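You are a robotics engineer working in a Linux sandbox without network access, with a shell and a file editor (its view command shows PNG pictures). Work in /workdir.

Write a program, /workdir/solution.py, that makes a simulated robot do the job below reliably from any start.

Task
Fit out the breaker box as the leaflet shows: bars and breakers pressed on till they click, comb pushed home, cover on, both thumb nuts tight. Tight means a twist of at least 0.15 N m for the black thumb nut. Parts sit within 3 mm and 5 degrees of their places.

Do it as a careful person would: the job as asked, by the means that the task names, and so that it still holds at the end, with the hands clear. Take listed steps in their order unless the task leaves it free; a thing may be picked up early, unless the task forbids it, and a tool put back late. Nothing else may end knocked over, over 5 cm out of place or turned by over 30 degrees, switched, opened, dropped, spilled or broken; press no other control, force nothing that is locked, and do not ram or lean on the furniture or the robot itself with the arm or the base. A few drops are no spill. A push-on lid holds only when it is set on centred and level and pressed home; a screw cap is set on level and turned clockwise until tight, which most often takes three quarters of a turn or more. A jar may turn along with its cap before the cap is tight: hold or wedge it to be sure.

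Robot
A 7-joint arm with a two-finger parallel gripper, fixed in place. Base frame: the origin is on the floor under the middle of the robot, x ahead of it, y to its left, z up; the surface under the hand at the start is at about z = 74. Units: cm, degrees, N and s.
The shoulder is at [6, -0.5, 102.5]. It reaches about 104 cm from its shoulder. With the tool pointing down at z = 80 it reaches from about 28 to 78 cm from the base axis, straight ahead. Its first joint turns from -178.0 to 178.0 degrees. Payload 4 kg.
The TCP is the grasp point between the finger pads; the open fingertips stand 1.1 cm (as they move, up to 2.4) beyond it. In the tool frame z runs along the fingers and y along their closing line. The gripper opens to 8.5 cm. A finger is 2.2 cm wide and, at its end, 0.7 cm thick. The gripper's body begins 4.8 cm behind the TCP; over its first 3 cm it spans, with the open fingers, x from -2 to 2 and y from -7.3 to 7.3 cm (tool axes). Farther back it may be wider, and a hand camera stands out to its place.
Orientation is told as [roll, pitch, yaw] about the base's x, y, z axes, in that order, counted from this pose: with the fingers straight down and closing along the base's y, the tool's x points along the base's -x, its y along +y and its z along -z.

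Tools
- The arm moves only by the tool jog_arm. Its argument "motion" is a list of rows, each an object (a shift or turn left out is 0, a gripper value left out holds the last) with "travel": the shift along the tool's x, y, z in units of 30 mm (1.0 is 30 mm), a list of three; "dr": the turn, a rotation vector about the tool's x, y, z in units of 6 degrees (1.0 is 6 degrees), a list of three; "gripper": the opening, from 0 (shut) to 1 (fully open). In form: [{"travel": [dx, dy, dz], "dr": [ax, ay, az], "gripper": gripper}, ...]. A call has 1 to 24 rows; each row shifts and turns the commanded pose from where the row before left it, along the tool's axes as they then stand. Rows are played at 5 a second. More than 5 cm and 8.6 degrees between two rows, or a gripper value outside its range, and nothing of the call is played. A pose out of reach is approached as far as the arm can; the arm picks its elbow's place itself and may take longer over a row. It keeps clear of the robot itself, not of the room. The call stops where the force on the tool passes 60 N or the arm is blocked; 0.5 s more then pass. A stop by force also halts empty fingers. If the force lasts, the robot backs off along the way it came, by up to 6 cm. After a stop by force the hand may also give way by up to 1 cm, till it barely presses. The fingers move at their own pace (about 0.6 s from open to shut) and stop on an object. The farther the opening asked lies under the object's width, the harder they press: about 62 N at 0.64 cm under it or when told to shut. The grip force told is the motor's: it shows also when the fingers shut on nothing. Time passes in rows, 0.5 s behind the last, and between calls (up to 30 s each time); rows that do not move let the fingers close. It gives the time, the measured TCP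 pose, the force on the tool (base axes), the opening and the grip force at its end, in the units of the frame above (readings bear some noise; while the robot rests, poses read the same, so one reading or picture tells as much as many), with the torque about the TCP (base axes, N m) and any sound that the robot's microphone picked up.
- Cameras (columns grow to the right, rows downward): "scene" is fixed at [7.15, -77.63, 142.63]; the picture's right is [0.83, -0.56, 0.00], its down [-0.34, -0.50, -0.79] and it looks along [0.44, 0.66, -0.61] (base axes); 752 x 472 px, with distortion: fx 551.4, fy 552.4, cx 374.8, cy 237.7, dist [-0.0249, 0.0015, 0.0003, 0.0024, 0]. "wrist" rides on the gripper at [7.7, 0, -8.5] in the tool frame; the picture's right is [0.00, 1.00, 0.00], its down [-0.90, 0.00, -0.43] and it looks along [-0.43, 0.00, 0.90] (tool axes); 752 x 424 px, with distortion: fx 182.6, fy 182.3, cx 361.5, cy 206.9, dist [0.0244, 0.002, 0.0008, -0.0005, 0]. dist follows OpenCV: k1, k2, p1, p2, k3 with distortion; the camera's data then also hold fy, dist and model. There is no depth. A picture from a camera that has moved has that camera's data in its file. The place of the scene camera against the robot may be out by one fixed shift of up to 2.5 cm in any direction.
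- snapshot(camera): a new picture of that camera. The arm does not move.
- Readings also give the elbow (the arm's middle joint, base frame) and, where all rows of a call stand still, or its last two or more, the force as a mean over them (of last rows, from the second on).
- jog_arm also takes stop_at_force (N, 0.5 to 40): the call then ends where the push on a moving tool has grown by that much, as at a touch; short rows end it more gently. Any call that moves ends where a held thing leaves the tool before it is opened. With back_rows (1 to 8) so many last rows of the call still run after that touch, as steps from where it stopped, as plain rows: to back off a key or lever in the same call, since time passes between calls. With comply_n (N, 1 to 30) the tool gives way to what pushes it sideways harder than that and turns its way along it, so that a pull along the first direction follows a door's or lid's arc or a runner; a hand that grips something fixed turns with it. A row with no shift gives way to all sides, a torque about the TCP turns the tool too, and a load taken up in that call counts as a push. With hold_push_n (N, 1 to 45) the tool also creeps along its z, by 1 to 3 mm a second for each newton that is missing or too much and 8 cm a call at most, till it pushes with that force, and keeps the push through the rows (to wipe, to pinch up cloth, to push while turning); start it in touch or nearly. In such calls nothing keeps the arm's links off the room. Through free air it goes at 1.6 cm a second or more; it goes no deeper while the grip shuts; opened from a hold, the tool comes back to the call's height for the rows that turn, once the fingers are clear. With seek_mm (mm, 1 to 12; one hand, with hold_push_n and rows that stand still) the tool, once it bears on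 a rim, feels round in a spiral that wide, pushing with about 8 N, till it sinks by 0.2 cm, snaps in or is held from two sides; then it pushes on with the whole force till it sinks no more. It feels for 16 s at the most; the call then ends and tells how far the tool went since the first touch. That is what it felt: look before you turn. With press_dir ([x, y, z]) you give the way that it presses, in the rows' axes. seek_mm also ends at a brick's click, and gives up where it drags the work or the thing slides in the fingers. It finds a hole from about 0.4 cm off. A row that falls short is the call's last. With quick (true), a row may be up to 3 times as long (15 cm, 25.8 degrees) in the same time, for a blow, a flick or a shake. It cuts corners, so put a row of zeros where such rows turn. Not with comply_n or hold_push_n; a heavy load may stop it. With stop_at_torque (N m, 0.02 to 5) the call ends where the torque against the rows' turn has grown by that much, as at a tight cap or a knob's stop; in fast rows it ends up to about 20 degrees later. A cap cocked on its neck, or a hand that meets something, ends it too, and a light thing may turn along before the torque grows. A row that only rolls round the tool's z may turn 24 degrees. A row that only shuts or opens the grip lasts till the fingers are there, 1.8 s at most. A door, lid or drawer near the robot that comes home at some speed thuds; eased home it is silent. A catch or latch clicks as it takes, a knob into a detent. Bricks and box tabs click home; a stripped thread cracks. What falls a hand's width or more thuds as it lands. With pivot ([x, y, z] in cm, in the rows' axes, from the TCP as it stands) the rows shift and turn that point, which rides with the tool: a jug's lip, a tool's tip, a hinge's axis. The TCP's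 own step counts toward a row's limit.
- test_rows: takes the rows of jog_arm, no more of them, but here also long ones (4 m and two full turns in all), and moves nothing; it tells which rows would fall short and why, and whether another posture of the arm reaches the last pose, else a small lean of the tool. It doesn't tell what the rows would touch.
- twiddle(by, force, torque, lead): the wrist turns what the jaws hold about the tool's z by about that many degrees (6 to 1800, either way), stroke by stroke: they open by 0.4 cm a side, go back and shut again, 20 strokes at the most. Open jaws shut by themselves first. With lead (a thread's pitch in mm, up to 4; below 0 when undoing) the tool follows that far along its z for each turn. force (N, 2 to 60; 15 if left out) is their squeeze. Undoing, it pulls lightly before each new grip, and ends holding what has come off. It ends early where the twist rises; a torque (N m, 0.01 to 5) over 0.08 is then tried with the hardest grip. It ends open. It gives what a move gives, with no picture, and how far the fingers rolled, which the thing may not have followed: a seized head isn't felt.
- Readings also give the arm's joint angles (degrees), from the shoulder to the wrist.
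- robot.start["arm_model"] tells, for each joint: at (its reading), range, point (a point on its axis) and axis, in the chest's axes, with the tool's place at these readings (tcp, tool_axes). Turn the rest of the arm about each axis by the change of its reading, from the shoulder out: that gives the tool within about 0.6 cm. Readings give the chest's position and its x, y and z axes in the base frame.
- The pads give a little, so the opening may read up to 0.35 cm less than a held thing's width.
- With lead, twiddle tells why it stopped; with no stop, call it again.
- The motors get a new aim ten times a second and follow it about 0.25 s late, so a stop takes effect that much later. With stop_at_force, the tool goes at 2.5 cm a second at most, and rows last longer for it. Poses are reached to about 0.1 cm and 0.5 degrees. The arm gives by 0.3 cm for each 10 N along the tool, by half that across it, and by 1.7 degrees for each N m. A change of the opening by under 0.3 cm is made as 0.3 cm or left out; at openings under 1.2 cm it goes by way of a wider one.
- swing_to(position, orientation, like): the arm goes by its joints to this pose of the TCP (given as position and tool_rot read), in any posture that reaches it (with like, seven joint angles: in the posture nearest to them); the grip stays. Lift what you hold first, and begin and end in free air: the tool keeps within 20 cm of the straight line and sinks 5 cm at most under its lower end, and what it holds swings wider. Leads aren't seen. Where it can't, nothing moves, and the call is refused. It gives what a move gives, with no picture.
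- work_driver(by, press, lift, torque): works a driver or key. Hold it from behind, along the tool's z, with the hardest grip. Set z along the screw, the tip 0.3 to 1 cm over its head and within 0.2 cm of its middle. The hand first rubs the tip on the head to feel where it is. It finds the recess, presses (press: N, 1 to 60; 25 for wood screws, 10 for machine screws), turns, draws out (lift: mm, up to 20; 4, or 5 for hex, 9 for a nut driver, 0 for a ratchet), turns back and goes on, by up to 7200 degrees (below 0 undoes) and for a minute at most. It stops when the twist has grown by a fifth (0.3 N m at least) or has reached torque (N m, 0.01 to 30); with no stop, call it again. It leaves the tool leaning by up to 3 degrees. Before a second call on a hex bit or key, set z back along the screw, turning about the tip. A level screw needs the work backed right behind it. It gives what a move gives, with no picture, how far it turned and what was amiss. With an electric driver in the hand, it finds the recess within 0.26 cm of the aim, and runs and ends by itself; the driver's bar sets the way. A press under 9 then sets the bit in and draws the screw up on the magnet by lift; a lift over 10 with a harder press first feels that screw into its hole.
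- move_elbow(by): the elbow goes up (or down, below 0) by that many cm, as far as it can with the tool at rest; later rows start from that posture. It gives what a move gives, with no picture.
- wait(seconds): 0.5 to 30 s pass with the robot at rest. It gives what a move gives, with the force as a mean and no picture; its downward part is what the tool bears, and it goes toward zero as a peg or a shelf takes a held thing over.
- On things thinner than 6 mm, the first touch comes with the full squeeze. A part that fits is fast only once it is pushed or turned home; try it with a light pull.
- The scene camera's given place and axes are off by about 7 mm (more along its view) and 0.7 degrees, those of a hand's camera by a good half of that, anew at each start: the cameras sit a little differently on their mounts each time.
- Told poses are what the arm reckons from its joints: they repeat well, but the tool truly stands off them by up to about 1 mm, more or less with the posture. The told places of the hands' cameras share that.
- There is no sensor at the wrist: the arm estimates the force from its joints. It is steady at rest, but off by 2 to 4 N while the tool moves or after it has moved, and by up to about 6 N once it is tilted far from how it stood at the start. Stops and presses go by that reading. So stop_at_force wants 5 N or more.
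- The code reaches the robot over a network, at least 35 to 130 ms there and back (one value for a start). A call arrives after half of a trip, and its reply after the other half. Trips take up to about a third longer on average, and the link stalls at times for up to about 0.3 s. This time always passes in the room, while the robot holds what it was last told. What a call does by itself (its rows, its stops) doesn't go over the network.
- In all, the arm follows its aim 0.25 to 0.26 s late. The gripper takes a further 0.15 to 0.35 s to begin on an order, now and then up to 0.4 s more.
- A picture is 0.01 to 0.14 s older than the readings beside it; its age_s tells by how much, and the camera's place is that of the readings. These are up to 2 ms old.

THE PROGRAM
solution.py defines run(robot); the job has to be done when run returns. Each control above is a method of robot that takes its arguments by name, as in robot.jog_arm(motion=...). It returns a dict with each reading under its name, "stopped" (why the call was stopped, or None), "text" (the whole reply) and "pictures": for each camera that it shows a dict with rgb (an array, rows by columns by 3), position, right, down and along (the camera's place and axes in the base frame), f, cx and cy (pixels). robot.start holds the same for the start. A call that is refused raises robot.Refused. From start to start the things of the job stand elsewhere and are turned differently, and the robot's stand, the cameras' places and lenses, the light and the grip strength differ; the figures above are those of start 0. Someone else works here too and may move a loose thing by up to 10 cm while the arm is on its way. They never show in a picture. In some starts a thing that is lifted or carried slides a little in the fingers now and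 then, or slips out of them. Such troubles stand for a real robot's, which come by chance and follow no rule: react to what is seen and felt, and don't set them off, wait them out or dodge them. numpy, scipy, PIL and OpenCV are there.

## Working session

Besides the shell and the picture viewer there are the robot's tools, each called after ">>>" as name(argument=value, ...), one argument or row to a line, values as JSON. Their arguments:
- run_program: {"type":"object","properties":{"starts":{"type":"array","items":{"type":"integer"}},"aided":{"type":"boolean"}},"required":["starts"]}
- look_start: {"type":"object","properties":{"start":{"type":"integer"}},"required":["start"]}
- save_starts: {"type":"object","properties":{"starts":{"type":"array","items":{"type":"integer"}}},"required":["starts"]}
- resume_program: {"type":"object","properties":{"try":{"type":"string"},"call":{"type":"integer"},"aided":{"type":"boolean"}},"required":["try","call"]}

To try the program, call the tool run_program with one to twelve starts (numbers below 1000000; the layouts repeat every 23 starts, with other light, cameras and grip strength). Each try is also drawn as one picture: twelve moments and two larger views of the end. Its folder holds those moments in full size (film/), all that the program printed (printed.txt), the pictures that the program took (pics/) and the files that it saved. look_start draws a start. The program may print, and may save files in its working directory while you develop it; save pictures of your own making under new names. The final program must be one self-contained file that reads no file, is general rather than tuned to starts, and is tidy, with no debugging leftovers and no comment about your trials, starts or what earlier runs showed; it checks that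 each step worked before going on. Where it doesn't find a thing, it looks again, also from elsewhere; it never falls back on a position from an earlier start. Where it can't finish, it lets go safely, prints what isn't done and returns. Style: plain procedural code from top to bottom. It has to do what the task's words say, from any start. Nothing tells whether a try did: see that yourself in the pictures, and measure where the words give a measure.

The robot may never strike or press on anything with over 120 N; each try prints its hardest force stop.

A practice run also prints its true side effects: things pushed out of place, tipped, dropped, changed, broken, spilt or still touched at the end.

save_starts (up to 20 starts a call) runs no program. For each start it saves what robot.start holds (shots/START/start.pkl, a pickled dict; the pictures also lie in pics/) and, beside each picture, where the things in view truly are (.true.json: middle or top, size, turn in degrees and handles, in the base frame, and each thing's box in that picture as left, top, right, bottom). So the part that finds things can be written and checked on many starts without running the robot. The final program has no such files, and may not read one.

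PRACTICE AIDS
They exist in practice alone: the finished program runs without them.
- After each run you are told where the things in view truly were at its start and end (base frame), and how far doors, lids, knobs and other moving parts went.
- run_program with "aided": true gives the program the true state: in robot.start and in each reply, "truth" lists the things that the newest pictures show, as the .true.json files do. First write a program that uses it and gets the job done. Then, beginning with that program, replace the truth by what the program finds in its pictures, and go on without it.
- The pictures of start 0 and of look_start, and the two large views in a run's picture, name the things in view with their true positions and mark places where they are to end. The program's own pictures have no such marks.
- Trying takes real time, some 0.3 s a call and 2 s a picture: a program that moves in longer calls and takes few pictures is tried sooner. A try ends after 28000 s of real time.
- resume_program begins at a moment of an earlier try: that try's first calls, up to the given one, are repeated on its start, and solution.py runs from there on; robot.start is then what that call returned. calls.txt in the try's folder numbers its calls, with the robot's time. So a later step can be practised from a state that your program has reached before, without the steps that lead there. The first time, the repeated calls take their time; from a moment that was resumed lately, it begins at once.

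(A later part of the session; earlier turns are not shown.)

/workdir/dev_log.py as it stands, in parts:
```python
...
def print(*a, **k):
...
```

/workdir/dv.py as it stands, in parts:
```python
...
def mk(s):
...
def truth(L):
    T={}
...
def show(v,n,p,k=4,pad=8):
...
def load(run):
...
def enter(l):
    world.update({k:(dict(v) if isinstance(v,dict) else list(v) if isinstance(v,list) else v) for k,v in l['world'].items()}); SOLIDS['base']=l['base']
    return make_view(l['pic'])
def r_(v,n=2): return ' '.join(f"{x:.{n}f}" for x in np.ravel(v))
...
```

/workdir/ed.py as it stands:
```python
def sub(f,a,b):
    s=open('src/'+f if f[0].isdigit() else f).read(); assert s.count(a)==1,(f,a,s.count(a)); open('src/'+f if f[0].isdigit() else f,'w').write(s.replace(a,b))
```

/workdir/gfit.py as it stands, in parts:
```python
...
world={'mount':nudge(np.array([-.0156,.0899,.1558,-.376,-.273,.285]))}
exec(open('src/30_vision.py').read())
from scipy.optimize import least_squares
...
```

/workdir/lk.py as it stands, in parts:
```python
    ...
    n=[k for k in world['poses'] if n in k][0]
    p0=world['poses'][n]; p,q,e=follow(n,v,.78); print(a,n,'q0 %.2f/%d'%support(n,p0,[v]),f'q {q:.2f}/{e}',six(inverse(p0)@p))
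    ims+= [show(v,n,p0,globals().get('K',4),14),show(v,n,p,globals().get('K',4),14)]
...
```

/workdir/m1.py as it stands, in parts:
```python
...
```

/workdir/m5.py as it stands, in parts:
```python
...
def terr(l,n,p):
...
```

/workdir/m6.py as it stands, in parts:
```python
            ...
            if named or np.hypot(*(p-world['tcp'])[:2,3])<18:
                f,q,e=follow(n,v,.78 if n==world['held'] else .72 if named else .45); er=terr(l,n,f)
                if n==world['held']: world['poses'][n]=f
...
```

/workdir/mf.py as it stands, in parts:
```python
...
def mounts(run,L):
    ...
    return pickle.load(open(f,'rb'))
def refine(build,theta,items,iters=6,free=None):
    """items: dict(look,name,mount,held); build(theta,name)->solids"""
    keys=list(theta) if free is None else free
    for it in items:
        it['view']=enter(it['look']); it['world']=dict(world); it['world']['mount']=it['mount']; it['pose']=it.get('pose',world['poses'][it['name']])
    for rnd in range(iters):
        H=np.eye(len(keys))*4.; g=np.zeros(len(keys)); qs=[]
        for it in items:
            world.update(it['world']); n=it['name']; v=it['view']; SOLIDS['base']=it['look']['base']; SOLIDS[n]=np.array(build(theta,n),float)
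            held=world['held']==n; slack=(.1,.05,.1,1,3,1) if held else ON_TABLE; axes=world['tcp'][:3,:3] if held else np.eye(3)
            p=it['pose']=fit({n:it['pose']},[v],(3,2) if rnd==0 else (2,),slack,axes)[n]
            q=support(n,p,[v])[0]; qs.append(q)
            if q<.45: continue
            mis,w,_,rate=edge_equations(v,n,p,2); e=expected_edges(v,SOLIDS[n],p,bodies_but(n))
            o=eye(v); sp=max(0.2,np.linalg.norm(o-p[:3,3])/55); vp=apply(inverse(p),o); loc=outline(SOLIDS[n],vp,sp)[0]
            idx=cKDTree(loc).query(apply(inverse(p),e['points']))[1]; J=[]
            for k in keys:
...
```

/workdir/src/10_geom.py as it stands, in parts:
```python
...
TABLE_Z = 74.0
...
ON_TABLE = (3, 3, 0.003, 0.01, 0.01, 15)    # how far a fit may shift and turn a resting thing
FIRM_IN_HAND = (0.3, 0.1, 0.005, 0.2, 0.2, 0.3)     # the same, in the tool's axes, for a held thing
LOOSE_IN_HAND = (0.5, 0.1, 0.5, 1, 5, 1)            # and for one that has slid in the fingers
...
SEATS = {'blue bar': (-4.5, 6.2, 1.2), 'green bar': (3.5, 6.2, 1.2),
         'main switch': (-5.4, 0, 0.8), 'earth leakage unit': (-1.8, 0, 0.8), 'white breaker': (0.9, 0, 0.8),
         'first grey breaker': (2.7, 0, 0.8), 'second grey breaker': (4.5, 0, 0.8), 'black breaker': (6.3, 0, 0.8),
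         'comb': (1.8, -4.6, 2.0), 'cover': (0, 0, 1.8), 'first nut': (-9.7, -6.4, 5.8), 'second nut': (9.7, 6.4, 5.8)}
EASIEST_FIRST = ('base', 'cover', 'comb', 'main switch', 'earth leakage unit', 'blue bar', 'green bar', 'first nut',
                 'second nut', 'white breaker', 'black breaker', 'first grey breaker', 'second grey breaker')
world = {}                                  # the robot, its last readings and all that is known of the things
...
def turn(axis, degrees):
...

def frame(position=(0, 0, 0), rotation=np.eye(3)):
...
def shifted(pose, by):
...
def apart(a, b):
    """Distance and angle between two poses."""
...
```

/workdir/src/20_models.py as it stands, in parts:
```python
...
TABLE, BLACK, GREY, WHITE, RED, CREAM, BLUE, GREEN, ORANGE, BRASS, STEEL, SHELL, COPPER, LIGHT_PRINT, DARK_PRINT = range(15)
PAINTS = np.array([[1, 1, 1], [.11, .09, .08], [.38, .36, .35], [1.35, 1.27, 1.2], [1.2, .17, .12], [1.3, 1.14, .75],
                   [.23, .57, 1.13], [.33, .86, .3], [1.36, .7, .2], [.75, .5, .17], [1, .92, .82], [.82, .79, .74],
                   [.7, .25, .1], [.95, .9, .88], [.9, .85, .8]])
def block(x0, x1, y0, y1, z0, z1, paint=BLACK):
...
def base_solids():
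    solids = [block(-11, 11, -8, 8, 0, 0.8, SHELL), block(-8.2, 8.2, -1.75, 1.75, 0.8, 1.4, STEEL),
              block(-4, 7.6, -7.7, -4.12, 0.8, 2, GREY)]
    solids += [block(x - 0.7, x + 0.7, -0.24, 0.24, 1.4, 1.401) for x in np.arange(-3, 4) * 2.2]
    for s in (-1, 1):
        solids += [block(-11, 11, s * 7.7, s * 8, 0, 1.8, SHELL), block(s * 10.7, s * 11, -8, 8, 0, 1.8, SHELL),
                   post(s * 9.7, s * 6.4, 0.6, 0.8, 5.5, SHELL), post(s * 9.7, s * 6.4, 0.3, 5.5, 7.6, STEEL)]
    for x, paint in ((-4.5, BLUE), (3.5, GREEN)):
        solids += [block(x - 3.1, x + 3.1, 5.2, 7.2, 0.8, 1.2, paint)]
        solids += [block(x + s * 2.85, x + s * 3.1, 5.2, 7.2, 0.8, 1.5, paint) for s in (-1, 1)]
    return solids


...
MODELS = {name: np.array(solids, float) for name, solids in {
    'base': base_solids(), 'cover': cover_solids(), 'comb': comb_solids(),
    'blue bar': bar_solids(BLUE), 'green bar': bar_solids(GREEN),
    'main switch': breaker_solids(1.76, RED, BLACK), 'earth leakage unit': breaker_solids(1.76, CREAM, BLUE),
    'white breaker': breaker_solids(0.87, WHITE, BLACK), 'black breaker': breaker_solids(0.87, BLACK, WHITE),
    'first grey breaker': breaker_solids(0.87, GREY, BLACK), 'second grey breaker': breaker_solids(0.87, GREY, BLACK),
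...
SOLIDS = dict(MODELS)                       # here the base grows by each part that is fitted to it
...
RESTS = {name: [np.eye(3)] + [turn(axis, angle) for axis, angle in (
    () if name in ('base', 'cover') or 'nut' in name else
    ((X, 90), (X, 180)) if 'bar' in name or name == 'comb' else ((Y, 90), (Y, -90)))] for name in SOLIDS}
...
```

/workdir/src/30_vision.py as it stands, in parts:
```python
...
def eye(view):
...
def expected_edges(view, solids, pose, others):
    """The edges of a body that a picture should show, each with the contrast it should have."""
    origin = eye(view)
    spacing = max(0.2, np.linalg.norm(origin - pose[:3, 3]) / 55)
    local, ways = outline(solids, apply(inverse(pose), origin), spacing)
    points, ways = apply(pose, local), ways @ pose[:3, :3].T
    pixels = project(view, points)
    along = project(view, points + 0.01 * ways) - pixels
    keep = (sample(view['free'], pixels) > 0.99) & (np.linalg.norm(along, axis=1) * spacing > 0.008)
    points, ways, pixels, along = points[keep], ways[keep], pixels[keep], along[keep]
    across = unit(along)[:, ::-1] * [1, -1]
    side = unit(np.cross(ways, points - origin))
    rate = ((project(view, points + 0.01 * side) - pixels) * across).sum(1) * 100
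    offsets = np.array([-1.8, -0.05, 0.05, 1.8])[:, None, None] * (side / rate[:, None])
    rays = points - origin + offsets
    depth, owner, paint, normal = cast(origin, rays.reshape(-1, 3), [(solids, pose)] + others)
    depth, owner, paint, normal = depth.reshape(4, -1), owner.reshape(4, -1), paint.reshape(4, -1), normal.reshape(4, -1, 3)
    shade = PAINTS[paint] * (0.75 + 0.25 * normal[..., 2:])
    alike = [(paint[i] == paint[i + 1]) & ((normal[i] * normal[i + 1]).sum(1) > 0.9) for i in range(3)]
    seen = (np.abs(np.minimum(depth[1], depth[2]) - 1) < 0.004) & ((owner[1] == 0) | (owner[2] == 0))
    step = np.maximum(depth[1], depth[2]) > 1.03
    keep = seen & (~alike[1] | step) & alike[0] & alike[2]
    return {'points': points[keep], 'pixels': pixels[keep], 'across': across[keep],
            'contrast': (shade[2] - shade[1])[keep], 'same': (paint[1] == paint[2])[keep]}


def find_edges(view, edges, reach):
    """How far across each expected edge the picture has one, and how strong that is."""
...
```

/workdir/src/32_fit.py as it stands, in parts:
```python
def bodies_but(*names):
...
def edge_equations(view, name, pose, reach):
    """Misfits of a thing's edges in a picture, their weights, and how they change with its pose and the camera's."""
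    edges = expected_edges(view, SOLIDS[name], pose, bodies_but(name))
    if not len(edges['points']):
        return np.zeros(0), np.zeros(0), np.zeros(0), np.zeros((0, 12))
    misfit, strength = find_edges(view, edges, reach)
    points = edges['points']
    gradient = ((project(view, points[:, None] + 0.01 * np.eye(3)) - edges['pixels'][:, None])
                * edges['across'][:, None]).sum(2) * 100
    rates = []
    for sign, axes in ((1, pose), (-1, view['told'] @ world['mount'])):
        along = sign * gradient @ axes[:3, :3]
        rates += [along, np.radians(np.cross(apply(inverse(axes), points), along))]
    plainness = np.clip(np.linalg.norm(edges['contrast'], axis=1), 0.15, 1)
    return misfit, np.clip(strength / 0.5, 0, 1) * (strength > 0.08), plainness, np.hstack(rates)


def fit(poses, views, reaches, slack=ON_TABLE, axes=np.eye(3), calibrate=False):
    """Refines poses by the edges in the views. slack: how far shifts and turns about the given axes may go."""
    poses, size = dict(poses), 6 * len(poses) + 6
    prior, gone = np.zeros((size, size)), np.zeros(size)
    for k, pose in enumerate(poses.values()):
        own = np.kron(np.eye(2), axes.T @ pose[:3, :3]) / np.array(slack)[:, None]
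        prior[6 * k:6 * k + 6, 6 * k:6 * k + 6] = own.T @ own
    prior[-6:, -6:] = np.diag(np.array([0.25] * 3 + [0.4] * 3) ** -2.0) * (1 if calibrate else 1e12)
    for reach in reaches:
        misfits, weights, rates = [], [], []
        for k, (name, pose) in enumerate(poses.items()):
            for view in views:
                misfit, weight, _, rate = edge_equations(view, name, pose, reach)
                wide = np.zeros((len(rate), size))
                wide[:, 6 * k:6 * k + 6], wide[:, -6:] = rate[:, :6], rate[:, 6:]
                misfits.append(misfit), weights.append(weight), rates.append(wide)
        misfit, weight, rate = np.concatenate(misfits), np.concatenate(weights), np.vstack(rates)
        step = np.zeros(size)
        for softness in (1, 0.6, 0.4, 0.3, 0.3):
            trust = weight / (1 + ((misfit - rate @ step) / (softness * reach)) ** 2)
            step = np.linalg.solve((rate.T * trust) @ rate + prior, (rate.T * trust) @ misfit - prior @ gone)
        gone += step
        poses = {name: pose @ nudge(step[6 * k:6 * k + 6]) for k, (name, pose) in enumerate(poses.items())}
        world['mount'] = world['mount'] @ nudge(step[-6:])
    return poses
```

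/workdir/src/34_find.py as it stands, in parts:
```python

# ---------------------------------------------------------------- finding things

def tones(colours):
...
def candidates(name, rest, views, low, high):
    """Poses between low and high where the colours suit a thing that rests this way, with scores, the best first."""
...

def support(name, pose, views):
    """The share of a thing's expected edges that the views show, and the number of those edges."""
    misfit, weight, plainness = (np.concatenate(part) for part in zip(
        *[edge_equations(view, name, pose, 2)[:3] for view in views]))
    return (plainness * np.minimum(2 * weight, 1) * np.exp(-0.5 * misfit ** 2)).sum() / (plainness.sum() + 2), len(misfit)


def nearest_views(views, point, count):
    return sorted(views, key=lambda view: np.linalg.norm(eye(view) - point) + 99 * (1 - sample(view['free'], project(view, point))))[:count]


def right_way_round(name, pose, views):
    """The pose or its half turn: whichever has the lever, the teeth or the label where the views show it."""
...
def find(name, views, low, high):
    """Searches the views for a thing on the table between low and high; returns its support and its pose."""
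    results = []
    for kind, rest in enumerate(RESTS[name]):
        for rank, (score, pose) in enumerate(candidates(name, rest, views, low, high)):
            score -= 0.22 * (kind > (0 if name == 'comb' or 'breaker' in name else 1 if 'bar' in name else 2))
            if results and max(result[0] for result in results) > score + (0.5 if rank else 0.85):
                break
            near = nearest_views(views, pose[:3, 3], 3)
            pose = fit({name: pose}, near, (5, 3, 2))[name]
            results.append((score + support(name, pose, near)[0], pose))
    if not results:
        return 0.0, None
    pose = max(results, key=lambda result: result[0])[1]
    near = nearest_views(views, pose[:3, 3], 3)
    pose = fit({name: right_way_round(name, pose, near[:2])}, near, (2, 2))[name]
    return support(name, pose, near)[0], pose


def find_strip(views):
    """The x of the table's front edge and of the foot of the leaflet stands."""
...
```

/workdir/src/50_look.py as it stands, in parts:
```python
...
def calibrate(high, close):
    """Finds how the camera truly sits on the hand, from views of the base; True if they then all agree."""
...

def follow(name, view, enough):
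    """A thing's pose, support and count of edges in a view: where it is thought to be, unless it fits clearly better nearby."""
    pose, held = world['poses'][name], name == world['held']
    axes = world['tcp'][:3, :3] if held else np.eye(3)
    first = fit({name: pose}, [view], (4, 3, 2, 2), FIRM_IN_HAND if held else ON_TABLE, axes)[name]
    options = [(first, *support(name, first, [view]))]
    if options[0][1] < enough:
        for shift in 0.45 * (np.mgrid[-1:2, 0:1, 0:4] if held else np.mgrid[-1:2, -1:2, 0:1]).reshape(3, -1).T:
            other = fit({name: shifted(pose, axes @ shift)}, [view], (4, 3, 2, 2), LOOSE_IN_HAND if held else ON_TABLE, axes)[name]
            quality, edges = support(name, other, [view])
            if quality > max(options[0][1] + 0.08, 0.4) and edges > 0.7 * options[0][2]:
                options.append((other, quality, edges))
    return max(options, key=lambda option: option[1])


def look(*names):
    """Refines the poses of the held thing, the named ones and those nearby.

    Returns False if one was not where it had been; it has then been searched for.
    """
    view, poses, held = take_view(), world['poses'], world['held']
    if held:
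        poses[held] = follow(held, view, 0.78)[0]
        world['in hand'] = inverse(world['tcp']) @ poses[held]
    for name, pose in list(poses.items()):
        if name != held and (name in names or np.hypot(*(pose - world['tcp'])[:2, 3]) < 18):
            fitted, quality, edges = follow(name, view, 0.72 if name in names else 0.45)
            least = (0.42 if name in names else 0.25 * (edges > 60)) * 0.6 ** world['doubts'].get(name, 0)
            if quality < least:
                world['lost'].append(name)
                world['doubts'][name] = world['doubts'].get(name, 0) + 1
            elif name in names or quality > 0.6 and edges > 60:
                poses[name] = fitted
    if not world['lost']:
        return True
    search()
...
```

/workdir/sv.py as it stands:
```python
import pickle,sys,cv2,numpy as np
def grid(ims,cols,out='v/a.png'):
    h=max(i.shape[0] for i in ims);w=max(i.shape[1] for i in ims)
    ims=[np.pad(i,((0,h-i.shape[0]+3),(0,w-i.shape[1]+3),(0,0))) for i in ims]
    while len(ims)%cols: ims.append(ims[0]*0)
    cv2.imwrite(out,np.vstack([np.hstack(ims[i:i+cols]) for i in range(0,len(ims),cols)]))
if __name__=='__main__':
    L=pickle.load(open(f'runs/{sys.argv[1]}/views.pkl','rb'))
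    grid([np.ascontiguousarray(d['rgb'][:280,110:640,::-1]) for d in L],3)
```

```bash
cd /workdir && export OMP_NUM_THREADS=1 OPENBLAS_NUM_THREADS=1; python3 - <<'E'
from ed import sub
sub('dv.py',"SOLIDS['base']=l['base']\n","""SOLIDS['base']=np.vstack([MODELS['base']]+[MODELS[n]+np.r_[np.repeat(SEATS[n],2),0,0] for n in SEATS if len(l['base'])>24 and n not in world['poses'] and n not in world['lost']])\n""")
sub('mf.py',"SOLIDS['base']=it['look']['base']; ","")
sub('20_models.py',"[block(-11, 11, -8, 8, 0, 0.8, SHELL),","[block(-10.9, 10.9, -7.9, 7.9, 0, 0.8, SHELL),")
sub('30_vision.py',"""    shade = PAINTS""","""    depth = np.where(owner < 0, np.abs((TABLE_Z - origin[2]) / rays[..., 2]), depth)
    shade = PAINTS""")
sub('30_vision.py',"""'same': (paint[1] == paint[2])[keep]}""","""'same': (paint[1] == paint[2])[keep],
            'hollow': ((1 / depth[0] + 1 / depth[3] > 2.002) & ~step)[keep], 'step': step[keep], 'table': (paint[1] * paint[2] == 0)[keep]}""")
E
cat > b1.py <<'E'
from m5 import *
R=[]
def feat(n,p,v):
    e=expected_edges(v,SOLIDS[n],p,bodies_but(n))
    if not len(e['points']): return np.zeros((0,7))
    o,s=find_edges(v,e,2); return np.c_[np.linalg.norm(e['contrast'],axis=1),e['same'],e['hollow'],e['step'],e['table'],o,s]
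for run in sys.argv[2:]:
    L=load(run); m=mounts(run,L)
    for i,l in enumerate(L):
        if l['asked'] is None: continue
        v=enter(l); world['mount']=m
        for n,p in list(world['poses'].items()):
            if n!=world['held'] and np.hypot(*(p-world['tcp'])[:2,3])<18:
                er=terr(l,n,p)
                if not np.abs(er).max()<.6: continue
                f=fit({n:shifted(p,-er*[1,1,0]*(run[-2:]!='26'))},[v],(3,2,2))[n]; F=feat(n,f,v)
                if len(F)<50: continue
                W=[]
                for s in [*(0.45*np.mgrid[-1:2,-1:2,0:1].reshape(3,-1).T),(3,0,0),(-2,3,0),(-2,-3,0)]:
                    g=fit({n:shifted(f,np.array(s))},[v],(4,3,2,2))[n]; d=apart(f,g)[0]
                    if d>.25: W.append((d,feat(n,g,v)))
                R.append((run[-2:],i,n,F,W))
pickle.dump(R,open(sys.argv[1],'wb'))
E
rm -f runs/023*/mount.pkl; python3 b1.py /tmp/b1.pkl 023_start{23,43,26} & python3 b1.py /tmp/b2.pkl 023_start{44,32,29}; wait
cat > b2.py <<'E'
import pickle,numpy as np
R=pickle.load(open('/tmp/b1.pkl','rb'))+pickle.load(open('/tmp/b2.pkl','rb')); print(len(R))
def q(F,lo=.15,hol=1,s0=.25,sg=1,tab=1,floor=.08):
    c,same,h,st,t,o,s=F.T; w=np.clip(c,lo,1)*np.where(h,hol,1)*np.where(t*st,tab,1)
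    return (w*np.minimum(s/s0,1)*(s>floor)*np.exp(-.5*(o/sg)**2)).sum()/(w.sum()+2)
def ev(**k):
    T=np.array([q(r[3],**k) for r in R]); N=np.array([max([q(F,**k) for d,F in r[4] if d<1.5 and len(F)>.7*len(r[3])],default=0) for r in R]); A=np.array([q(F,**k) for r in R for d,F in r[4] if d>2 and len(F)>50])
    print(k,'true',np.percentile(T,[0,2,10,50]).round(2),'margin',np.percentile(T-N,[0,2,10,50]).round(2),'away',np.percentile(A,[50,80,95]).round(2),'caught',(A<np.percentile(T,1)).mean().round(2)); return T,N
ev()
for k in (dict(hol=.3),dict(hol=.1),dict(hol=.3,lo=.3),dict(hol=.3,lo=.6),dict(hol=.3,lo=.3,s0=.15,floor=.05),dict(hol=.3,lo=.3,s0=.4),dict(hol=.3,lo=.3,sg=.7),dict(hol=.3,lo=.3,sg=1.4),dict(hol=.3,lo=.3,tab=.5)): T,N=ev(**k)
T,N=ev(hol=.3,lo=.3)
for j in np.argsort(T)[:8]: print(R[j][:3],round(T[j],2),round(N[j],2))
for j in np.argsort(T-N)[:8]: print(R[j][:3],round(T[j],2),round(N[j],2))
E
python3 b2.py
```

```text
187
{} true [0.25 0.42 0.6  0.78] margin [-0.03  0.03  0.12  0.23] away [0.13 0.21 0.32] caught 0.94
{'hol': 0.3} true [0.28 0.39 0.59 0.8 ] margin [-0.01  0.04  0.12  0.24] away [0.14 0.22 0.35] caught 0.96
{'hol': 0.1} true [0.29 0.41 0.59 0.81] margin [-0.01  0.05  0.11  0.25] away [0.14 0.23 0.34] caught 0.96
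{'hol': 0.3, 'lo': 0.3} true [0.32 0.42 0.59 0.8 ] margin [0.01 0.06 0.12 0.24] away [0.14 0.23 0.34] caught 0.96
{'hol': 0.3, 'lo': 0.6} true [0.38 0.43 0.61 0.81] margin [-0.01  0.06  0.11  0.24] away [0.16 0.24 0.36] caught 0.97
{'hol': 0.3, 'lo': 0.3, 's0': 0.15, 'floor': 0.05} true [0.34 0.44 0.63 0.82] margin [-0.03  0.02  0.1   0.22] away [0.2  0.29 0.38] caught 0.96
{'hol': 0.3, 'lo': 0.3, 's0': 0.4} true [0.29 0.39 0.54 0.74] margin [0.   0.06 0.12 0.24] away [0.12 0.19 0.29] caught 0.97
{'hol': 0.3, 'lo': 0.3, 'sg': 0.7} true [0.28 0.37 0.55 0.74] margin [0.04 0.06 0.12 0.25] away [0.12 0.2  0.3 ] caught 0.96
{'hol': 0.3, 'lo': 0.3, 'sg': 1.4} true [0.34 0.47 0.62 0.84] margin [-0.03  0.06  0.12  0.24] away [0.17 0.26 0.37] caught 0.97
{'hol': 0.3, 'lo': 0.3, 'tab': 0.5} true [0.39 0.47 0.59 0.8 ] margin [0.01 0.07 0.12 0.23] away [0.15 0.23 0.33] caught 0.97
{'hol': 0.3, 'lo': 0.3} true [0.32 0.42 0.59 0.8 ] margin [0.01 0.06 0.12 0.24] away [0.14 0.23 0.34] caught 0.96
('43', 36, 'second grey breaker') 0.32 0.19
('26', 18, 'comb') 0.37 0.27
('43', 24, 'second grey breaker') 0.37 0.23
('43', 35, 'second grey breaker') 0.41 0.27
('26', 16, 'first grey breaker') 0.43 0.32
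('43', 36, 'main switch') 0.44 0.23
('26', 22, 'first grey breaker') 0.45 0.39
('43', 37, 'first grey breaker') 0.49 0.29
('44', 15, 'black breaker') 0.51 0.51
('26', 15, 'first grey breaker') 0.68 0.67
('23', 15, 'first grey breaker') 0.67 0.64
('44', 23, 'comb') 0.9 0.85
('26', 18, 'blue bar') 0.76 0.7
('26', 22, 'first grey breaker') 0.45 0.39
('23', 14, 'comb') 0.82 0.73
('26', 18, 'comb') 0.37 0.27
```

```bash
cd /workdir && export OMP_NUM_THREADS=1 OPENBLAS_NUM_THREADS=1; python3 - <<'E'
from ed import sub
sub('30_vision.py',"""    keep = seen & (~alike[1] | step) & alike[0] & alike[2]
    return {'points': points[keep], 'pixels': pixels[keep], 'across': across[keep],
            'contrast': (shade[2] - shade[1])[keep], 'same': (paint[1] == paint[2])[keep],
            'hollow': ((1 / depth[0] + 1 / depth[3] > 2.002) & ~step)[keep], 'step': step[keep], 'table': (paint[1] * paint[2] == 0)[keep]}""","""    keep = seen & (~alike[1] | step) & alike[0] & alike[2]
    # Shadows blur the edges in hollow corners and those against the table.
    hollow = (1 / depth[0] + 1 / depth[3] > 2.002) & ~step
    clearness = np.where(hollow, 0.3, np.where((paint[1] == TABLE) | (paint[2] == TABLE), 0.6, 1))
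    return {'points': points[keep], 'pixels': pixels[keep], 'across': across[keep], 'clearness': clearness[keep],
            'contrast': (shade[2] - shade[1])[keep], 'same': (paint[1] == paint[2])[keep]}""")
sub('32_fit.py',"""    plainness = np.clip(np.linalg.norm(edges['contrast'], axis=1), 0.15, 1)
""","""    plainness = np.clip(np.linalg.norm(edges['contrast'], axis=1), 0.4, 1) * edges['clearness']
""")
sub('32_fit.py',"misfit, weight, _, rate = edge_equations(view, name, pose, reach)","misfit, weight, plainness, rate = edge_equations(view, name, pose, reach)")
sub('32_fit.py',"weights.append(weight)","weights.append(weight * np.sqrt(plainness))")
E
cat t.py | head -40; cat both.sh
```

```text
exec(open('dv.py').read())
ORDER=['cover','comb','main switch','earth leakage unit','blue bar','green bar','first nut','second nut','white breaker','black breaker','first grey breaker','second grey breaker']
def report(n,T):
    res=DEBUG[n]; best=max(res,key=lambda r:r[0]); p=world['poses'][n]; c=centre(n,p)
    t=min([T[k] for k in T if k.split()[-1]==n.split()[-1] and k.split()[-2:]==n.split()[-2:] or ('nut' in n and 'nut' in k)],key=lambda t:np.linalg.norm(c-t['centre']))
    e=np.linalg.norm(c-t['centre']); dy=wrap(heading(p[:3,0])-t['yaw']) if not t['tilt'] and 'nut' not in n else 0
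    if 'bar' in n: dy=wrap(2*dy)/2
    other=[r[0] for r in res if np.linalg.norm(centre(n,r[1])-c)>2 and ('grey' not in n and 'nut' not in n or 'second' in n)]; flip=[r[0] for r in res if np.linalg.norm(centre(n,r[1])-c)<=2 and apart(r[1],p)[1]>20 and not('bar' in n and not t['tilt'])]
    return f"{n[:5]} {best[2]:.2f}+{best[0]-best[2]:.2f}"+(f" o{best[0]-max(other):.2f}" if other else '')+(f" f{DEBUG['flip']:.2f}" if DEBUG['flip']<.5 else '')+(f" BAD{e:.1f},{dy:.0f}" if e>(1.4 if n in('base','cover') else .4) or abs(dy)>4 else '')
for r in sorted(glob.glob('runs/021*/views.pkl'))[int(sys.argv[1])::2]:
    L=pickle.load(open(r,'rb')); world['mount']=np.eye(4); world.update(front=36,foot=84); V=[mk(s) for s in L[:3]]; T=truth(L); t0=time.time(); world['poses']={}; out=[]; lay={}
    xe,xw=find_strip(V[:3]); world.update(front=xe,foot=xw); V=[mk(s) for s in L]
    for n in('base','cover'):
        world['poses'][n]=find(n,V[:3],np.array([xe+4,-62]),np.array([xw-5,62]))[1]; out.append(report(n,T))
    world['poses'].update(fit({'base':world['poses']['base']},V,(12,6,3,2),calibrate=True))
    xf=min(t['centre'][0] for d in L for t in d['truth'] if 'leaflet' in t['name'])-9.65; lay={}; t1=time.time()
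    for n in ORDER:
        world['poses'][n]=find(n,V[7:],np.array([xe,-62]),np.array([xw,62]))[1]; out.append(report(n,T))
    print(r[9:16],round(xe,1),round(xw-xf,1),round(t1-t0),round(time.time()-t1),' | '.join(out),flush=True)
    pickle.dump(dict(world,xf=xw,xe=xe),open(r.replace('views','found'),'wb'))
export OMP_NUM_THREADS=1 OPENBLAS_NUM_THREADS=1; python $1 0 > o0.txt 2>&1 & python $1 1 > o1.txt 2>&1; wait; cat o0.txt o1.txt | sed 's/ 0\./ ./g; s/+0\./+./g; s/o0\./o./g; s/f0\./f./g'
```

```bash
cd /workdir && cat > t.py <<'E'
exec(open('dv.py').read())
for r in sorted(glob.glob('runs/021*/views.pkl'))[int(sys.argv[1])::2]:
    L=pickle.load(open(r,'rb')); old=pickle.load(open(r.replace('views','found'),'rb')); world['mount']=np.eye(4); world.update(front=36,foot=84); V=[mk(s) for s in L[:3]]; T=truth(L); t0=time.time(); world['poses']={}; out=[]
    xe,xw=find_strip(V[:3]); world.update(front=xe,foot=xw); V=[mk(s) for s in L]
    q,world['poses']['base']=find('base',V[:3],np.array([xe,-50]),np.array([xw,50])); ok=calibrate(V[:3],V[3:7]); out.append(f'base {q:.2f} {ok}')
    for n in EASIEST_FIRST[1:]:
        q,p=find(n,V[7:],np.array([xe,-64]),np.array([xw,64])); world['poses'][n]=p
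        d=min((apart(p,x) for k,x in old['poses'].items() if k.split()[-1]==n.split()[-1]),key=lambda d:d[0])
        out.append(f"{n[:3]} {q:.2f}"+(f' BAD {d[0]:.1f} {d[1]:.0f}' if d[0]>.35 or (d[1]>4 and 'nut' not in n and not('bar' in n and d[1]>176)) else ''))
    print(r[14:16],round(time.time()-t0),' '.join(out),flush=True)
E
bash both.sh t.py
```

```text
24 10 base .72 True cov .86 com .59 mai .71 ear .74 blu .87 gre .82 fir .67 sec .70 whi .78 bla .45 BAD .6 170 fir .67 sec .71
26 11 base .58 True cov .84 com .75 mai .74 ear .86 blu .86 gre .81 fir .63 sec .71 whi .83 bla .39 BAD .6 170 fir .72 sec .69
28 13 base .81 True cov .87 com .60 mai .73 ear .84 blu .87 gre .84 fir .64 sec .63 whi .72 bla .77 fir .71 sec .68
30 12 base .61 True cov .72 com .72 mai .71 ear .76 blu .81 gre .89 fir .58 sec .59 whi .83 bla .84 fir .71 sec .80
37 13 base .55 True cov .85 com .77 mai .76 ear .85 blu .85 gre .85 fir .65 sec .69 whi .84 bla .77 fir .74 sec .75
43 13 base .71 True cov .90 com .80 mai .73 ear .77 blu .92 gre .83 fir .68 sec .71 whi .73 bla .38 BAD .6 170 fir .66 sec .65
25 11 base .61 True cov .81 com .79 mai .71 ear .75 blu .87 gre .88 fir .71 sec .62 whi .78 bla .79 fir .71 sec .70
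27 12 base .75 True cov .89 com .67 mai .73 ear .81 blu .90 gre .56 BAD .8 1 fir .73 sec .69 whi .82 bla .40 BAD .6 169 fir .71 sec .73
29 10 base .67 True cov .77 com .80 mai .72 ear .84 blu .83 gre .83 fir .65 sec .67 whi .83 bla .70 fir .77 sec .80
34 11 base .72 True cov .67 com .68 mai .72 ear .75 blu .89 gre .85 fir .62 sec .58 whi .76 bla .73 fir .75 sec .77
40 13 base .51 True cov .80 com .63 mai .86 ear .73 blu .92 gre .75 fir .66 sec .63 whi .72 bla .75 fir .73 sec .69
44 11 base .67 True cov .80 com .79 mai .78 ear .84 blu .91 gre .86 fir .65 sec .65 whi .85 bla .84 fir .78 sec .83
```

```bash
cd /workdir && export OMP_NUM_THREADS=1 OPENBLAS_NUM_THREADS=1; cat > z.py <<'E'
exec(open('dv.py').read())
ims=[]
for r,n in (('24','black breaker'),('43','black breaker'),('27','green bar')):
    r=f'runs/021_start{r}/views.pkl'; L=pickle.load(open(r,'rb')); old=pickle.load(open(r.replace('views','found'),'rb')); world.update(mount=old['mount'],front=old['xe'],foot=old['xf'],poses={k:p for k,p in old['poses'].items() if EASIEST_FIRST.index(k)<EASIEST_FIRST.index(n)}); V=[mk(s) for s in L][7:]; t=old['poses'][n]
    near=nearest_views(V,t[:3,3],3); print('true',support(n,fit({n:t},near,(2,2))[n],near)); ims+=[show(v,n,t,6) for v in near]
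    for kind,rest in enumerate(RESTS[n]):
      for sc,p in candidates(n,rest,V,np.array([old['xe'],-64]),np.array([old['xf'],64]))[:3]:
        near=nearest_views(V,p[:3,3],3); f=fit({n:p},near,(5,3,2))[n]; print(kind,'%.2f'%sc,r_(apart(p,t),1),'>',r_(apart(f,t),1),'%.2f'%support(n,f,near)[0])
grid(ims,3)
E
python3 z.py
```

```text
true (np.float64(0.7268670470230396), 249)
0 0.53 0.8 168.2 > 0.5 170.0 0.45
0 0.45 0.7 8.2 > 0.6 9.9 0.43
0 0.44 4.4 91.8 > 4.3 87.5 0.33
1 0.53 3.0 92.0 > 2.9 91.4 0.23
1 0.49 3.8 174.2 > 3.7 178.0 0.26
1 0.49 1.9 91.4 > 2.0 90.9 0.26
2 0.58 3.8 90.3 > 3.7 90.2 0.24
2 0.53 3.2 174.2 > 3.3 173.5 0.22
2 0.51 1.8 178.8 > 1.7 178.8 0.28
true (np.float64(0.6948492781124961), 237)
0 0.42 11.8 95.5 > 11.7 92.5 0.15
0 0.41 0.7 165.5 > 0.6 170.1 0.37
0 0.39 2.0 144.5 > 2.0 142.5 0.26
1 0.51 2.7 169.7 > 2.6 170.3 0.19
1 0.49 3.0 102.1 > 2.9 102.8 0.21
1 0.48 4.2 142.2 > 4.1 143.4 0.21
2 0.55 4.0 148.9 > 4.1 146.8 0.18
2 0.51 14.5 176.1 > 14.4 177.9 0.25
2 0.51 2.5 116.9 > 2.3 118.0 0.14
true (np.float64(0.7504399749603202), 77)
0 0.54 0.8 0.7 > 0.8 0.5 0.57
0 0.53 0.1 179.3 > 0.1 178.7 0.75
0 0.48 0.7 0.7 > 0.8 2.7 0.61
1 0.41 1.4 179.5 > 1.0 179.8 0.36
1 0.35 1.6 91.6 > 1.8 91.7 0.37
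1 0.34 2.2 173.5 > 1.9 172.3 0.29
2 0.42 2.5 180.0 > 2.3 180.0 0.67
2 0.41 2.5 180.0 > 2.4 180.0 0.55
2 0.40 2.5 180.0 > 2.5 180.0 0.53
```

View /workdir/v/a.png

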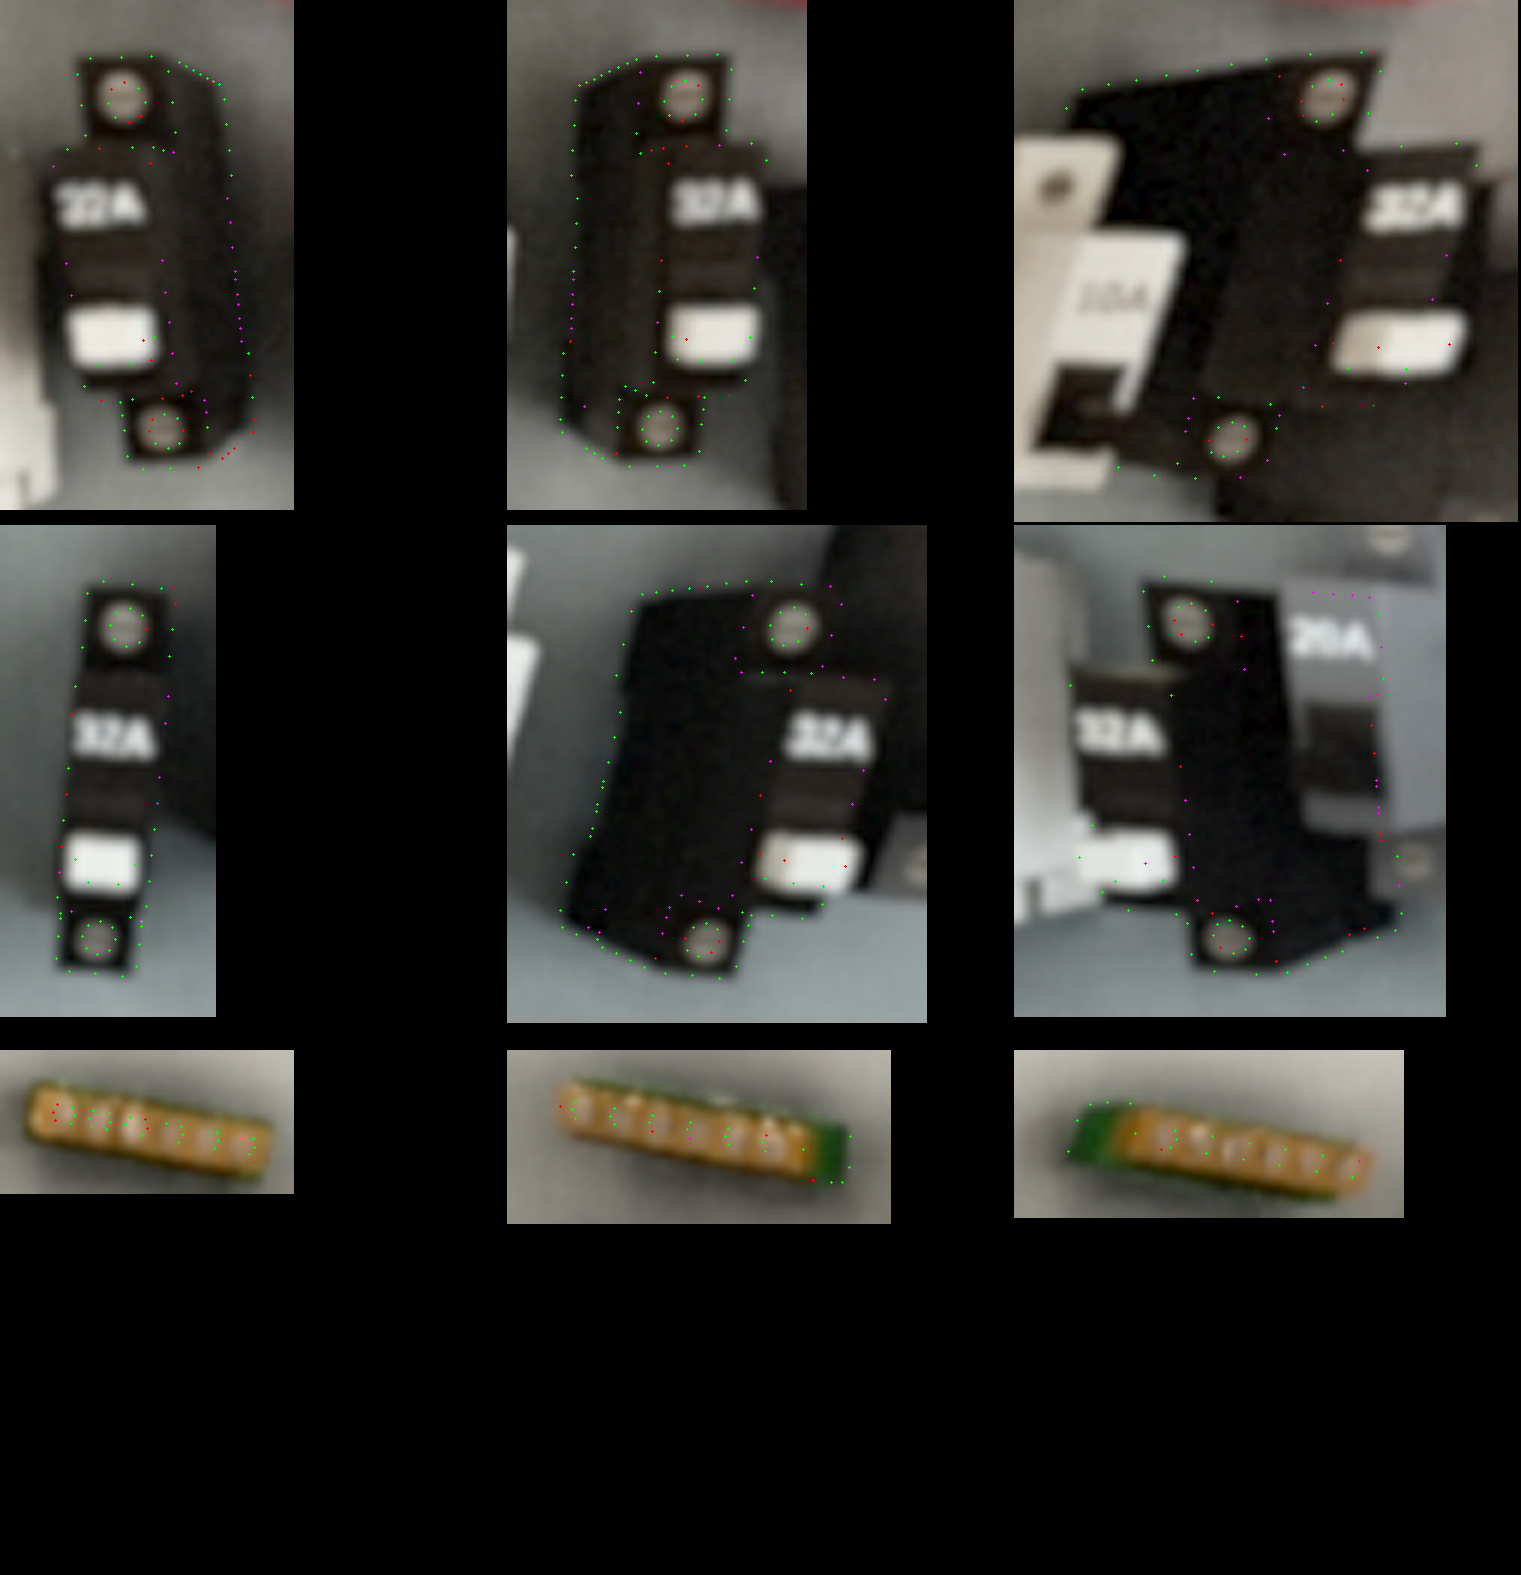

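```bash
cd /workdir && export OMP_NUM_THREADS=1 OPENBLAS_NUM_THREADS=1; python3 - <<'E'
from ed import sub
s=open('src/50_look.py').read()
a=s.index('def follow('); b=s.index('def look(')
s=s[:a]+s[b:]
s=s.replace("poses[held] = follow(held, view, 0.78)[0]","poses[held] = refine(held, poses[held], [view], 0.78)[0]").replace("follow(name, view, 0.72 if name in names else 0.45)","refine(name, pose, [view], 0.7 if name in names else 0.45)")
open('src/50_look.py','w').write(s)
s=open('src/34_find.py').read()
a=s.index('def support('); b=s.index('def nearest_views(')
sup=s[a:b]; s=s[:a]+s[b:]
open('src/34_find.py','w').write(s)
sub('32_fit.py',"# ---------------------------------------------------------------- finding things\n",sup+'''def refine(name, pose, views, enough):
    """A thing's pose, support and count of edges: where it is thought to be, unless it fits clearly better nearby."""
    held = name == world['held']
    axes = world['tcp'][:3, :3] if held else np.eye(3)
    first = fit({name: pose}, views, (4, 3, 2, 2), FIRM_IN_HAND if held else ON_TABLE, axes)[name]
    options = [(first, *support(name, first, views))]
    shifts = 0.45 * (np.mgrid[-1:2, 0:1, 0:4] if held else np.mgrid[-1:2, -1:2, 0:1]).reshape(3, -1).T
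    for degrees in (0, 8, -8):
        if max(option[1] for option in options) > enough:
            break
        for shift in shifts:
            start = frame(pose[:3, 3] + axes @ shift, turn(axes[:, 1 if held else 2], degrees) @ pose[:3, :3])
            other = fit({name: start}, views, (4, 3, 2, 2), LOOSE_IN_HAND if held else ON_TABLE, axes)[name]
            quality, edges = support(name, other, views)
            if quality > max(options[0][1] + 0.08, 0.4) and edges > 0.7 * options[0][2]:
                options.append((other, quality, edges))
    return max(options, key=lambda option: option[1])


# ---------------------------------------------------------------- finding things
''')
sub('34_find.py',"""    pose = fit({name: right_way_round(name, pose, near[:2])}, near, (2, 2))[name]
""","""    pose = refine(name, pose, near, 0.65)[0]
    pose = fit({name: right_way_round(name, pose, near[:2])}, near, (2, 2))[name]
""")
sub('lk.py',"follow(n,v,.78);","refine(n,p0,[v],.78);")
sub('m6.py',"follow(n,v,.78 if n==world['held'] else .72 if named else .45)","refine(n,p,[v],.78 if n==world['held'] else .7 if named else .45)")
E
bash both.sh t.py; (python3 m6.py 023_start{23,43} & python3 m6.py 023_start{44,32} > /tmp/o2; wait; cat /tmp/o2) | grep -v '^[a-z]* [a-z]* *[0-9]* 0'
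```

```text
Traceback (most recent call last):
  File "/workdir/t.py", line 5, in <module>
    q,world['poses']['base']=find('base',V[:3],np.array([xe,-50]),np.array([xw,50])); ok=calibrate(V[:3],V[3:7]); out.append(f'base {q:.2f} {ok}')
                             ~~~~^^^^^^^^^^^^^^^^^^^^^^^^^^^^^^^^^^^^^^^^^^^^^^^^^^^
  File "src/34_find.py", line 135, in find
    results.append((score + support(name, pose, near)[0], pose))
                            ^^^^^^^
NameError: name 'support' is not defined
Traceback (most recent call last):
  File "/workdir/t.py", line 5, in <module>
    q,world['poses']['base']=find('base',V[:3],np.array([xe,-50]),np.array([xw,50])); ok=calibrate(V[:3],V[3:7]); out.append(f'base {q:.2f} {ok}')
                             ~~~~^^^^^^^^^^^^^^^^^^^^^^^^^^^^^^^^^^^^^^^^^^^^^^^^^^^
  File "src/34_find.py", line 135, in find
    results.append((score + support(name, pose, near)[0], pose))
                            ^^^^^^^
NameError: name 'support' is not definedTraceback (most recent call last):
  File "<stdin>", line 11, in <module>
  File "/workdir/ed.py", line 2, in sub
    s=open('src/'+f if f[0].isdigit() else f).read(); assert s.count(a)==1,(f,a,s.count(a)); open('src/'+f if f[0].isdigit() else f,'w').write(s.replace(a,b))
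                                                             ^^^^^^^^^^^^^
AssertionError: ('32_fit.py', '# ---------------------------------------------------------------- finding things\n', 0)
Traceback (most recent call last):
  File "/workdir/m6.py", line 12, in <module>
    f,q,e=follow(n,v,.78 if n==world['held'] else .72 if named else .45); er=terr(l,n,f)
          ^^^^^^
NameError: name 'follow' is not defined
Traceback (most recent call last):
  File "/workdir/m6.py", line 12, in <module>
    f,q,e=follow(n,v,.78 if n==world['held'] else .72 if named else .45); er=terr(l,n,f)
          ^^^^^^
NameError: name 'follow' is not defined
```

```bash
cd /workdir && export OMP_NUM_THREADS=1 OPENBLAS_NUM_THREADS=1; tail -5 src/32_fit.py; head -4 src/34_find.py; cat >> src/32_fit.py <<'E'


def support(name, pose, views):
    """The share of a thing's expected edges that the views show, and the number of those edges."""
    misfit, weight, plainness = (np.concatenate(part) for part in zip(
        *[edge_equations(view, name, pose, 2)[:3] for view in views]))
    return (plainness * np.minimum(2 * weight, 1) * np.exp(-0.5 * misfit ** 2)).sum() / (plainness.sum() + 2), len(misfit)


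def refine(name, pose, views, enough):
    """A thing's pose, support and count of edges: where it is thought to be, unless it fits clearly better nearby."""
    held = name == world['held']
    axes = world['tcp'][:3, :3] if held else np.eye(3)
    first = fit({name: pose}, views, (4, 3, 2, 2), FIRM_IN_HAND if held else ON_TABLE, axes)[name]
    options = [(first, *support(name, first, views))]
    shifts = 0.45 * (np.mgrid[-1:2, 0:1, 0:4] if held else np.mgrid[-1:2, -1:2, 0:1]).reshape(3, -1).T
    for degrees in (0, 8, -8):
        if max(option[1] for option in options) > enough:
            break
        for shift in shifts:
            start = frame(pose[:3, 3] + axes @ shift, turn(axes[:, 1 if held else 2], degrees) @ pose[:3, :3])
            other = fit({name: start}, views, (4, 3, 2, 2), LOOSE_IN_HAND if held else ON_TABLE, axes)[name]
            quality, edges = support(name, other, views)
            if quality > max(options[0][1] + 0.08, 0.4) and edges > 0.7 * options[0][2]:
                options.append((other, quality, edges))
    return max(options, key=lambda option: option[1])
E
python3 - <<'E'
from ed import sub
sub('34_find.py',"""    pose = fit({name: right_way_round(name, pose, near[:2])}, near, (2, 2))[name]
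""","""    pose = refine(name, pose, near, 0.65)[0]
    pose = fit({name: right_way_round(name, pose, near[:2])}, near, (2, 2))[name]
""")
sub('lk.py',"follow(n,v,.78);","refine(n,p0,[v],.78);")
sub('m6.py',"follow(n,v,.78 if n==world['held'] else .72 if named else .45)","refine(n,p,[v],.78 if n==world['held'] else .7 if named else .45)")
E
bash both.sh t.py; (python3 m6.py 023_start{23,43} & python3 m6.py 023_start{44,32} > /tmp/o2; wait; cat /tmp/o2) | grep -v '^[a-z]* [a-z]* *[0-9]* 0'
```

```text
            step = np.linalg.solve((rate.T * trust) @ rate + prior, (rate.T * trust) @ misfit - prior @ gone)
        gone += step
        poses = {name: pose @ nudge(step[6 * k:6 * k + 6]) for k, (name, pose) in enumerate(poses.items())}
        world['mount'] = world['mount'] @ nudge(step[-6:])
    return poses


# ---------------------------------------------------------------- finding things

24 16 base .72 True cov .86 com .59 mai .71 ear .74 blu .87 gre .82 fir .66 sec .70 whi .78 bla .74 fir .67 sec .71
26 21 base .58 True cov .84 com .75 mai .74 ear .86 blu .86 gre .81 fir .63 sec .71 whi .83 bla .74 fir .72 sec .70
28 16 base .81 True cov .87 com .60 mai .73 ear .84 blu .87 gre .84 fir .64 sec .63 whi .72 bla .77 fir .71 sec .68
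30 20 base .61 True cov .72 com .73 mai .71 ear .76 blu .81 gre .89 fir .58 sec .59 whi .83 bla .84 fir .71 sec .80
37 20 base .56 True cov .85 com .77 mai .76 ear .85 blu .85 gre .85 fir .65 sec .69 whi .84 bla .77 fir .74 sec .75
43 13 base .71 True cov .90 com .80 mai .73 ear .77 blu .92 gre .83 fir .68 sec .71 whi .73 bla .70 fir .66 sec .68
25 20 base .61 True cov .81 com .79 mai .71 ear .75 blu .87 gre .88 fir .71 sec .62 whi .78 bla .79 fir .71 sec .70
27 14 base .75 True cov .89 com .67 mai .73 ear .81 blu .90 gre .74 fir .73 sec .69 whi .82 bla .73 fir .71 sec .73
29 12 base .67 True cov .77 com .80 mai .72 ear .84 blu .83 gre .83 fir .65 sec .67 whi .83 bla .70 fir .77 sec .80
34 15 base .72 True cov .67 com .68 mai .72 ear .75 blu .89 gre .85 fir .62 sec .58 whi .76 bla .73 fir .75 sec .77
40 22 base .51 True cov .80 com .63 mai .87 ear .74 blu .92 gre .75 fir .66 sec .63 whi .72 bla .75 fir .73 sec .69
44 14 base .67 True cov .80 com .78 mai .78 ear .84 blu .91 gre .86 fir .65 sec .65 whi .85 bla .84 fir .78 sec .83Traceback (most recent call last):
  File "/workdir/m6.py", line 12, in <module>
    f,q,e=refine(n,p,[v],.78 if n==world['held'] else .7 if named else .45); er=terr(l,n,f)
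          ~~~~~~^^^^^^^^^^^^^^^^^^^^^^^^^^^^^^^^^^^^^^^^^^^^^^^^^^^^^^^^^^^
  File "/workdir/mf.py", line 19, in refine
    it['view']=enter(it['look']); it['world']=dict(world); it['world']['mount']=it['mount']; it['pose']=it.get('pose',world['poses'][it['name']])
                     ~~^^^^^^^^
KeyError: 'look'
Traceback (most recent call last):
  File "/workdir/m6.py", line 12, in <module>
    f,q,e=refine(n,p,[v],.78 if n==world['held'] else .7 if named else .45); er=terr(l,n,f)
          ~~~~~~^^^^^^^^^^^^^^^^^^^^^^^^^^^^^^^^^^^^^^^^^^^^^^^^^^^^^^^^^^^
  File "/workdir/mf.py", line 19, in refine
    it['view']=enter(it['look']); it['world']=dict(world); it['world']['mount']=it['mount']; it['pose']=it.get('pose',world['poses'][it['name']])
                     ~~^^^^^^^^
KeyError: 'look'
```

```bash
cd /workdir && export OMP_NUM_THREADS=1 OPENBLAS_NUM_THREADS=1; sed -i 's/def refine(build/def dims(build/' mf.py; sed -i 's/refine(/dims(/' m1.py m2.py; (python3 m6.py 023_start{23,43} & python3 m6.py 023_start{44,32} > /tmp/o2; wait; cat /tmp/o2) | grep -v '^[a-z]* [a-z*]* *[0-9]* 0'; python3 build.py && timeout 500 python3 fake.py 24; grep -c . /tmp/fk/log.txt; tail -3 /tmp/fk/log.txt | cut -c1-200
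```

```text
per look 1.082143449783325
earth leakage unit 2 0.82 0.82 0.82 0.82
earth leakage unit 2 0.85 0.85 0.85 0.86
189
 420   455 twiddle {'by': 1080, 'lead': 1, 'torque': 0.3} None None None [73.7110002118325, -18.399381932970424, 82.69341634662256] [0.002182325849514781, 0.008669455230619657, 90.33538611200866] [0, 
 421   455 twiddle {'by': 1080, 'lead': 1, 'torque': 0.3} rose to the torque asked for None None [73.7110002118325, -18.399381932970424, 82.69341634662256] [0.002182325849514781, 0.008669455230619657,
 424   459 END real 295 cpu 296
```

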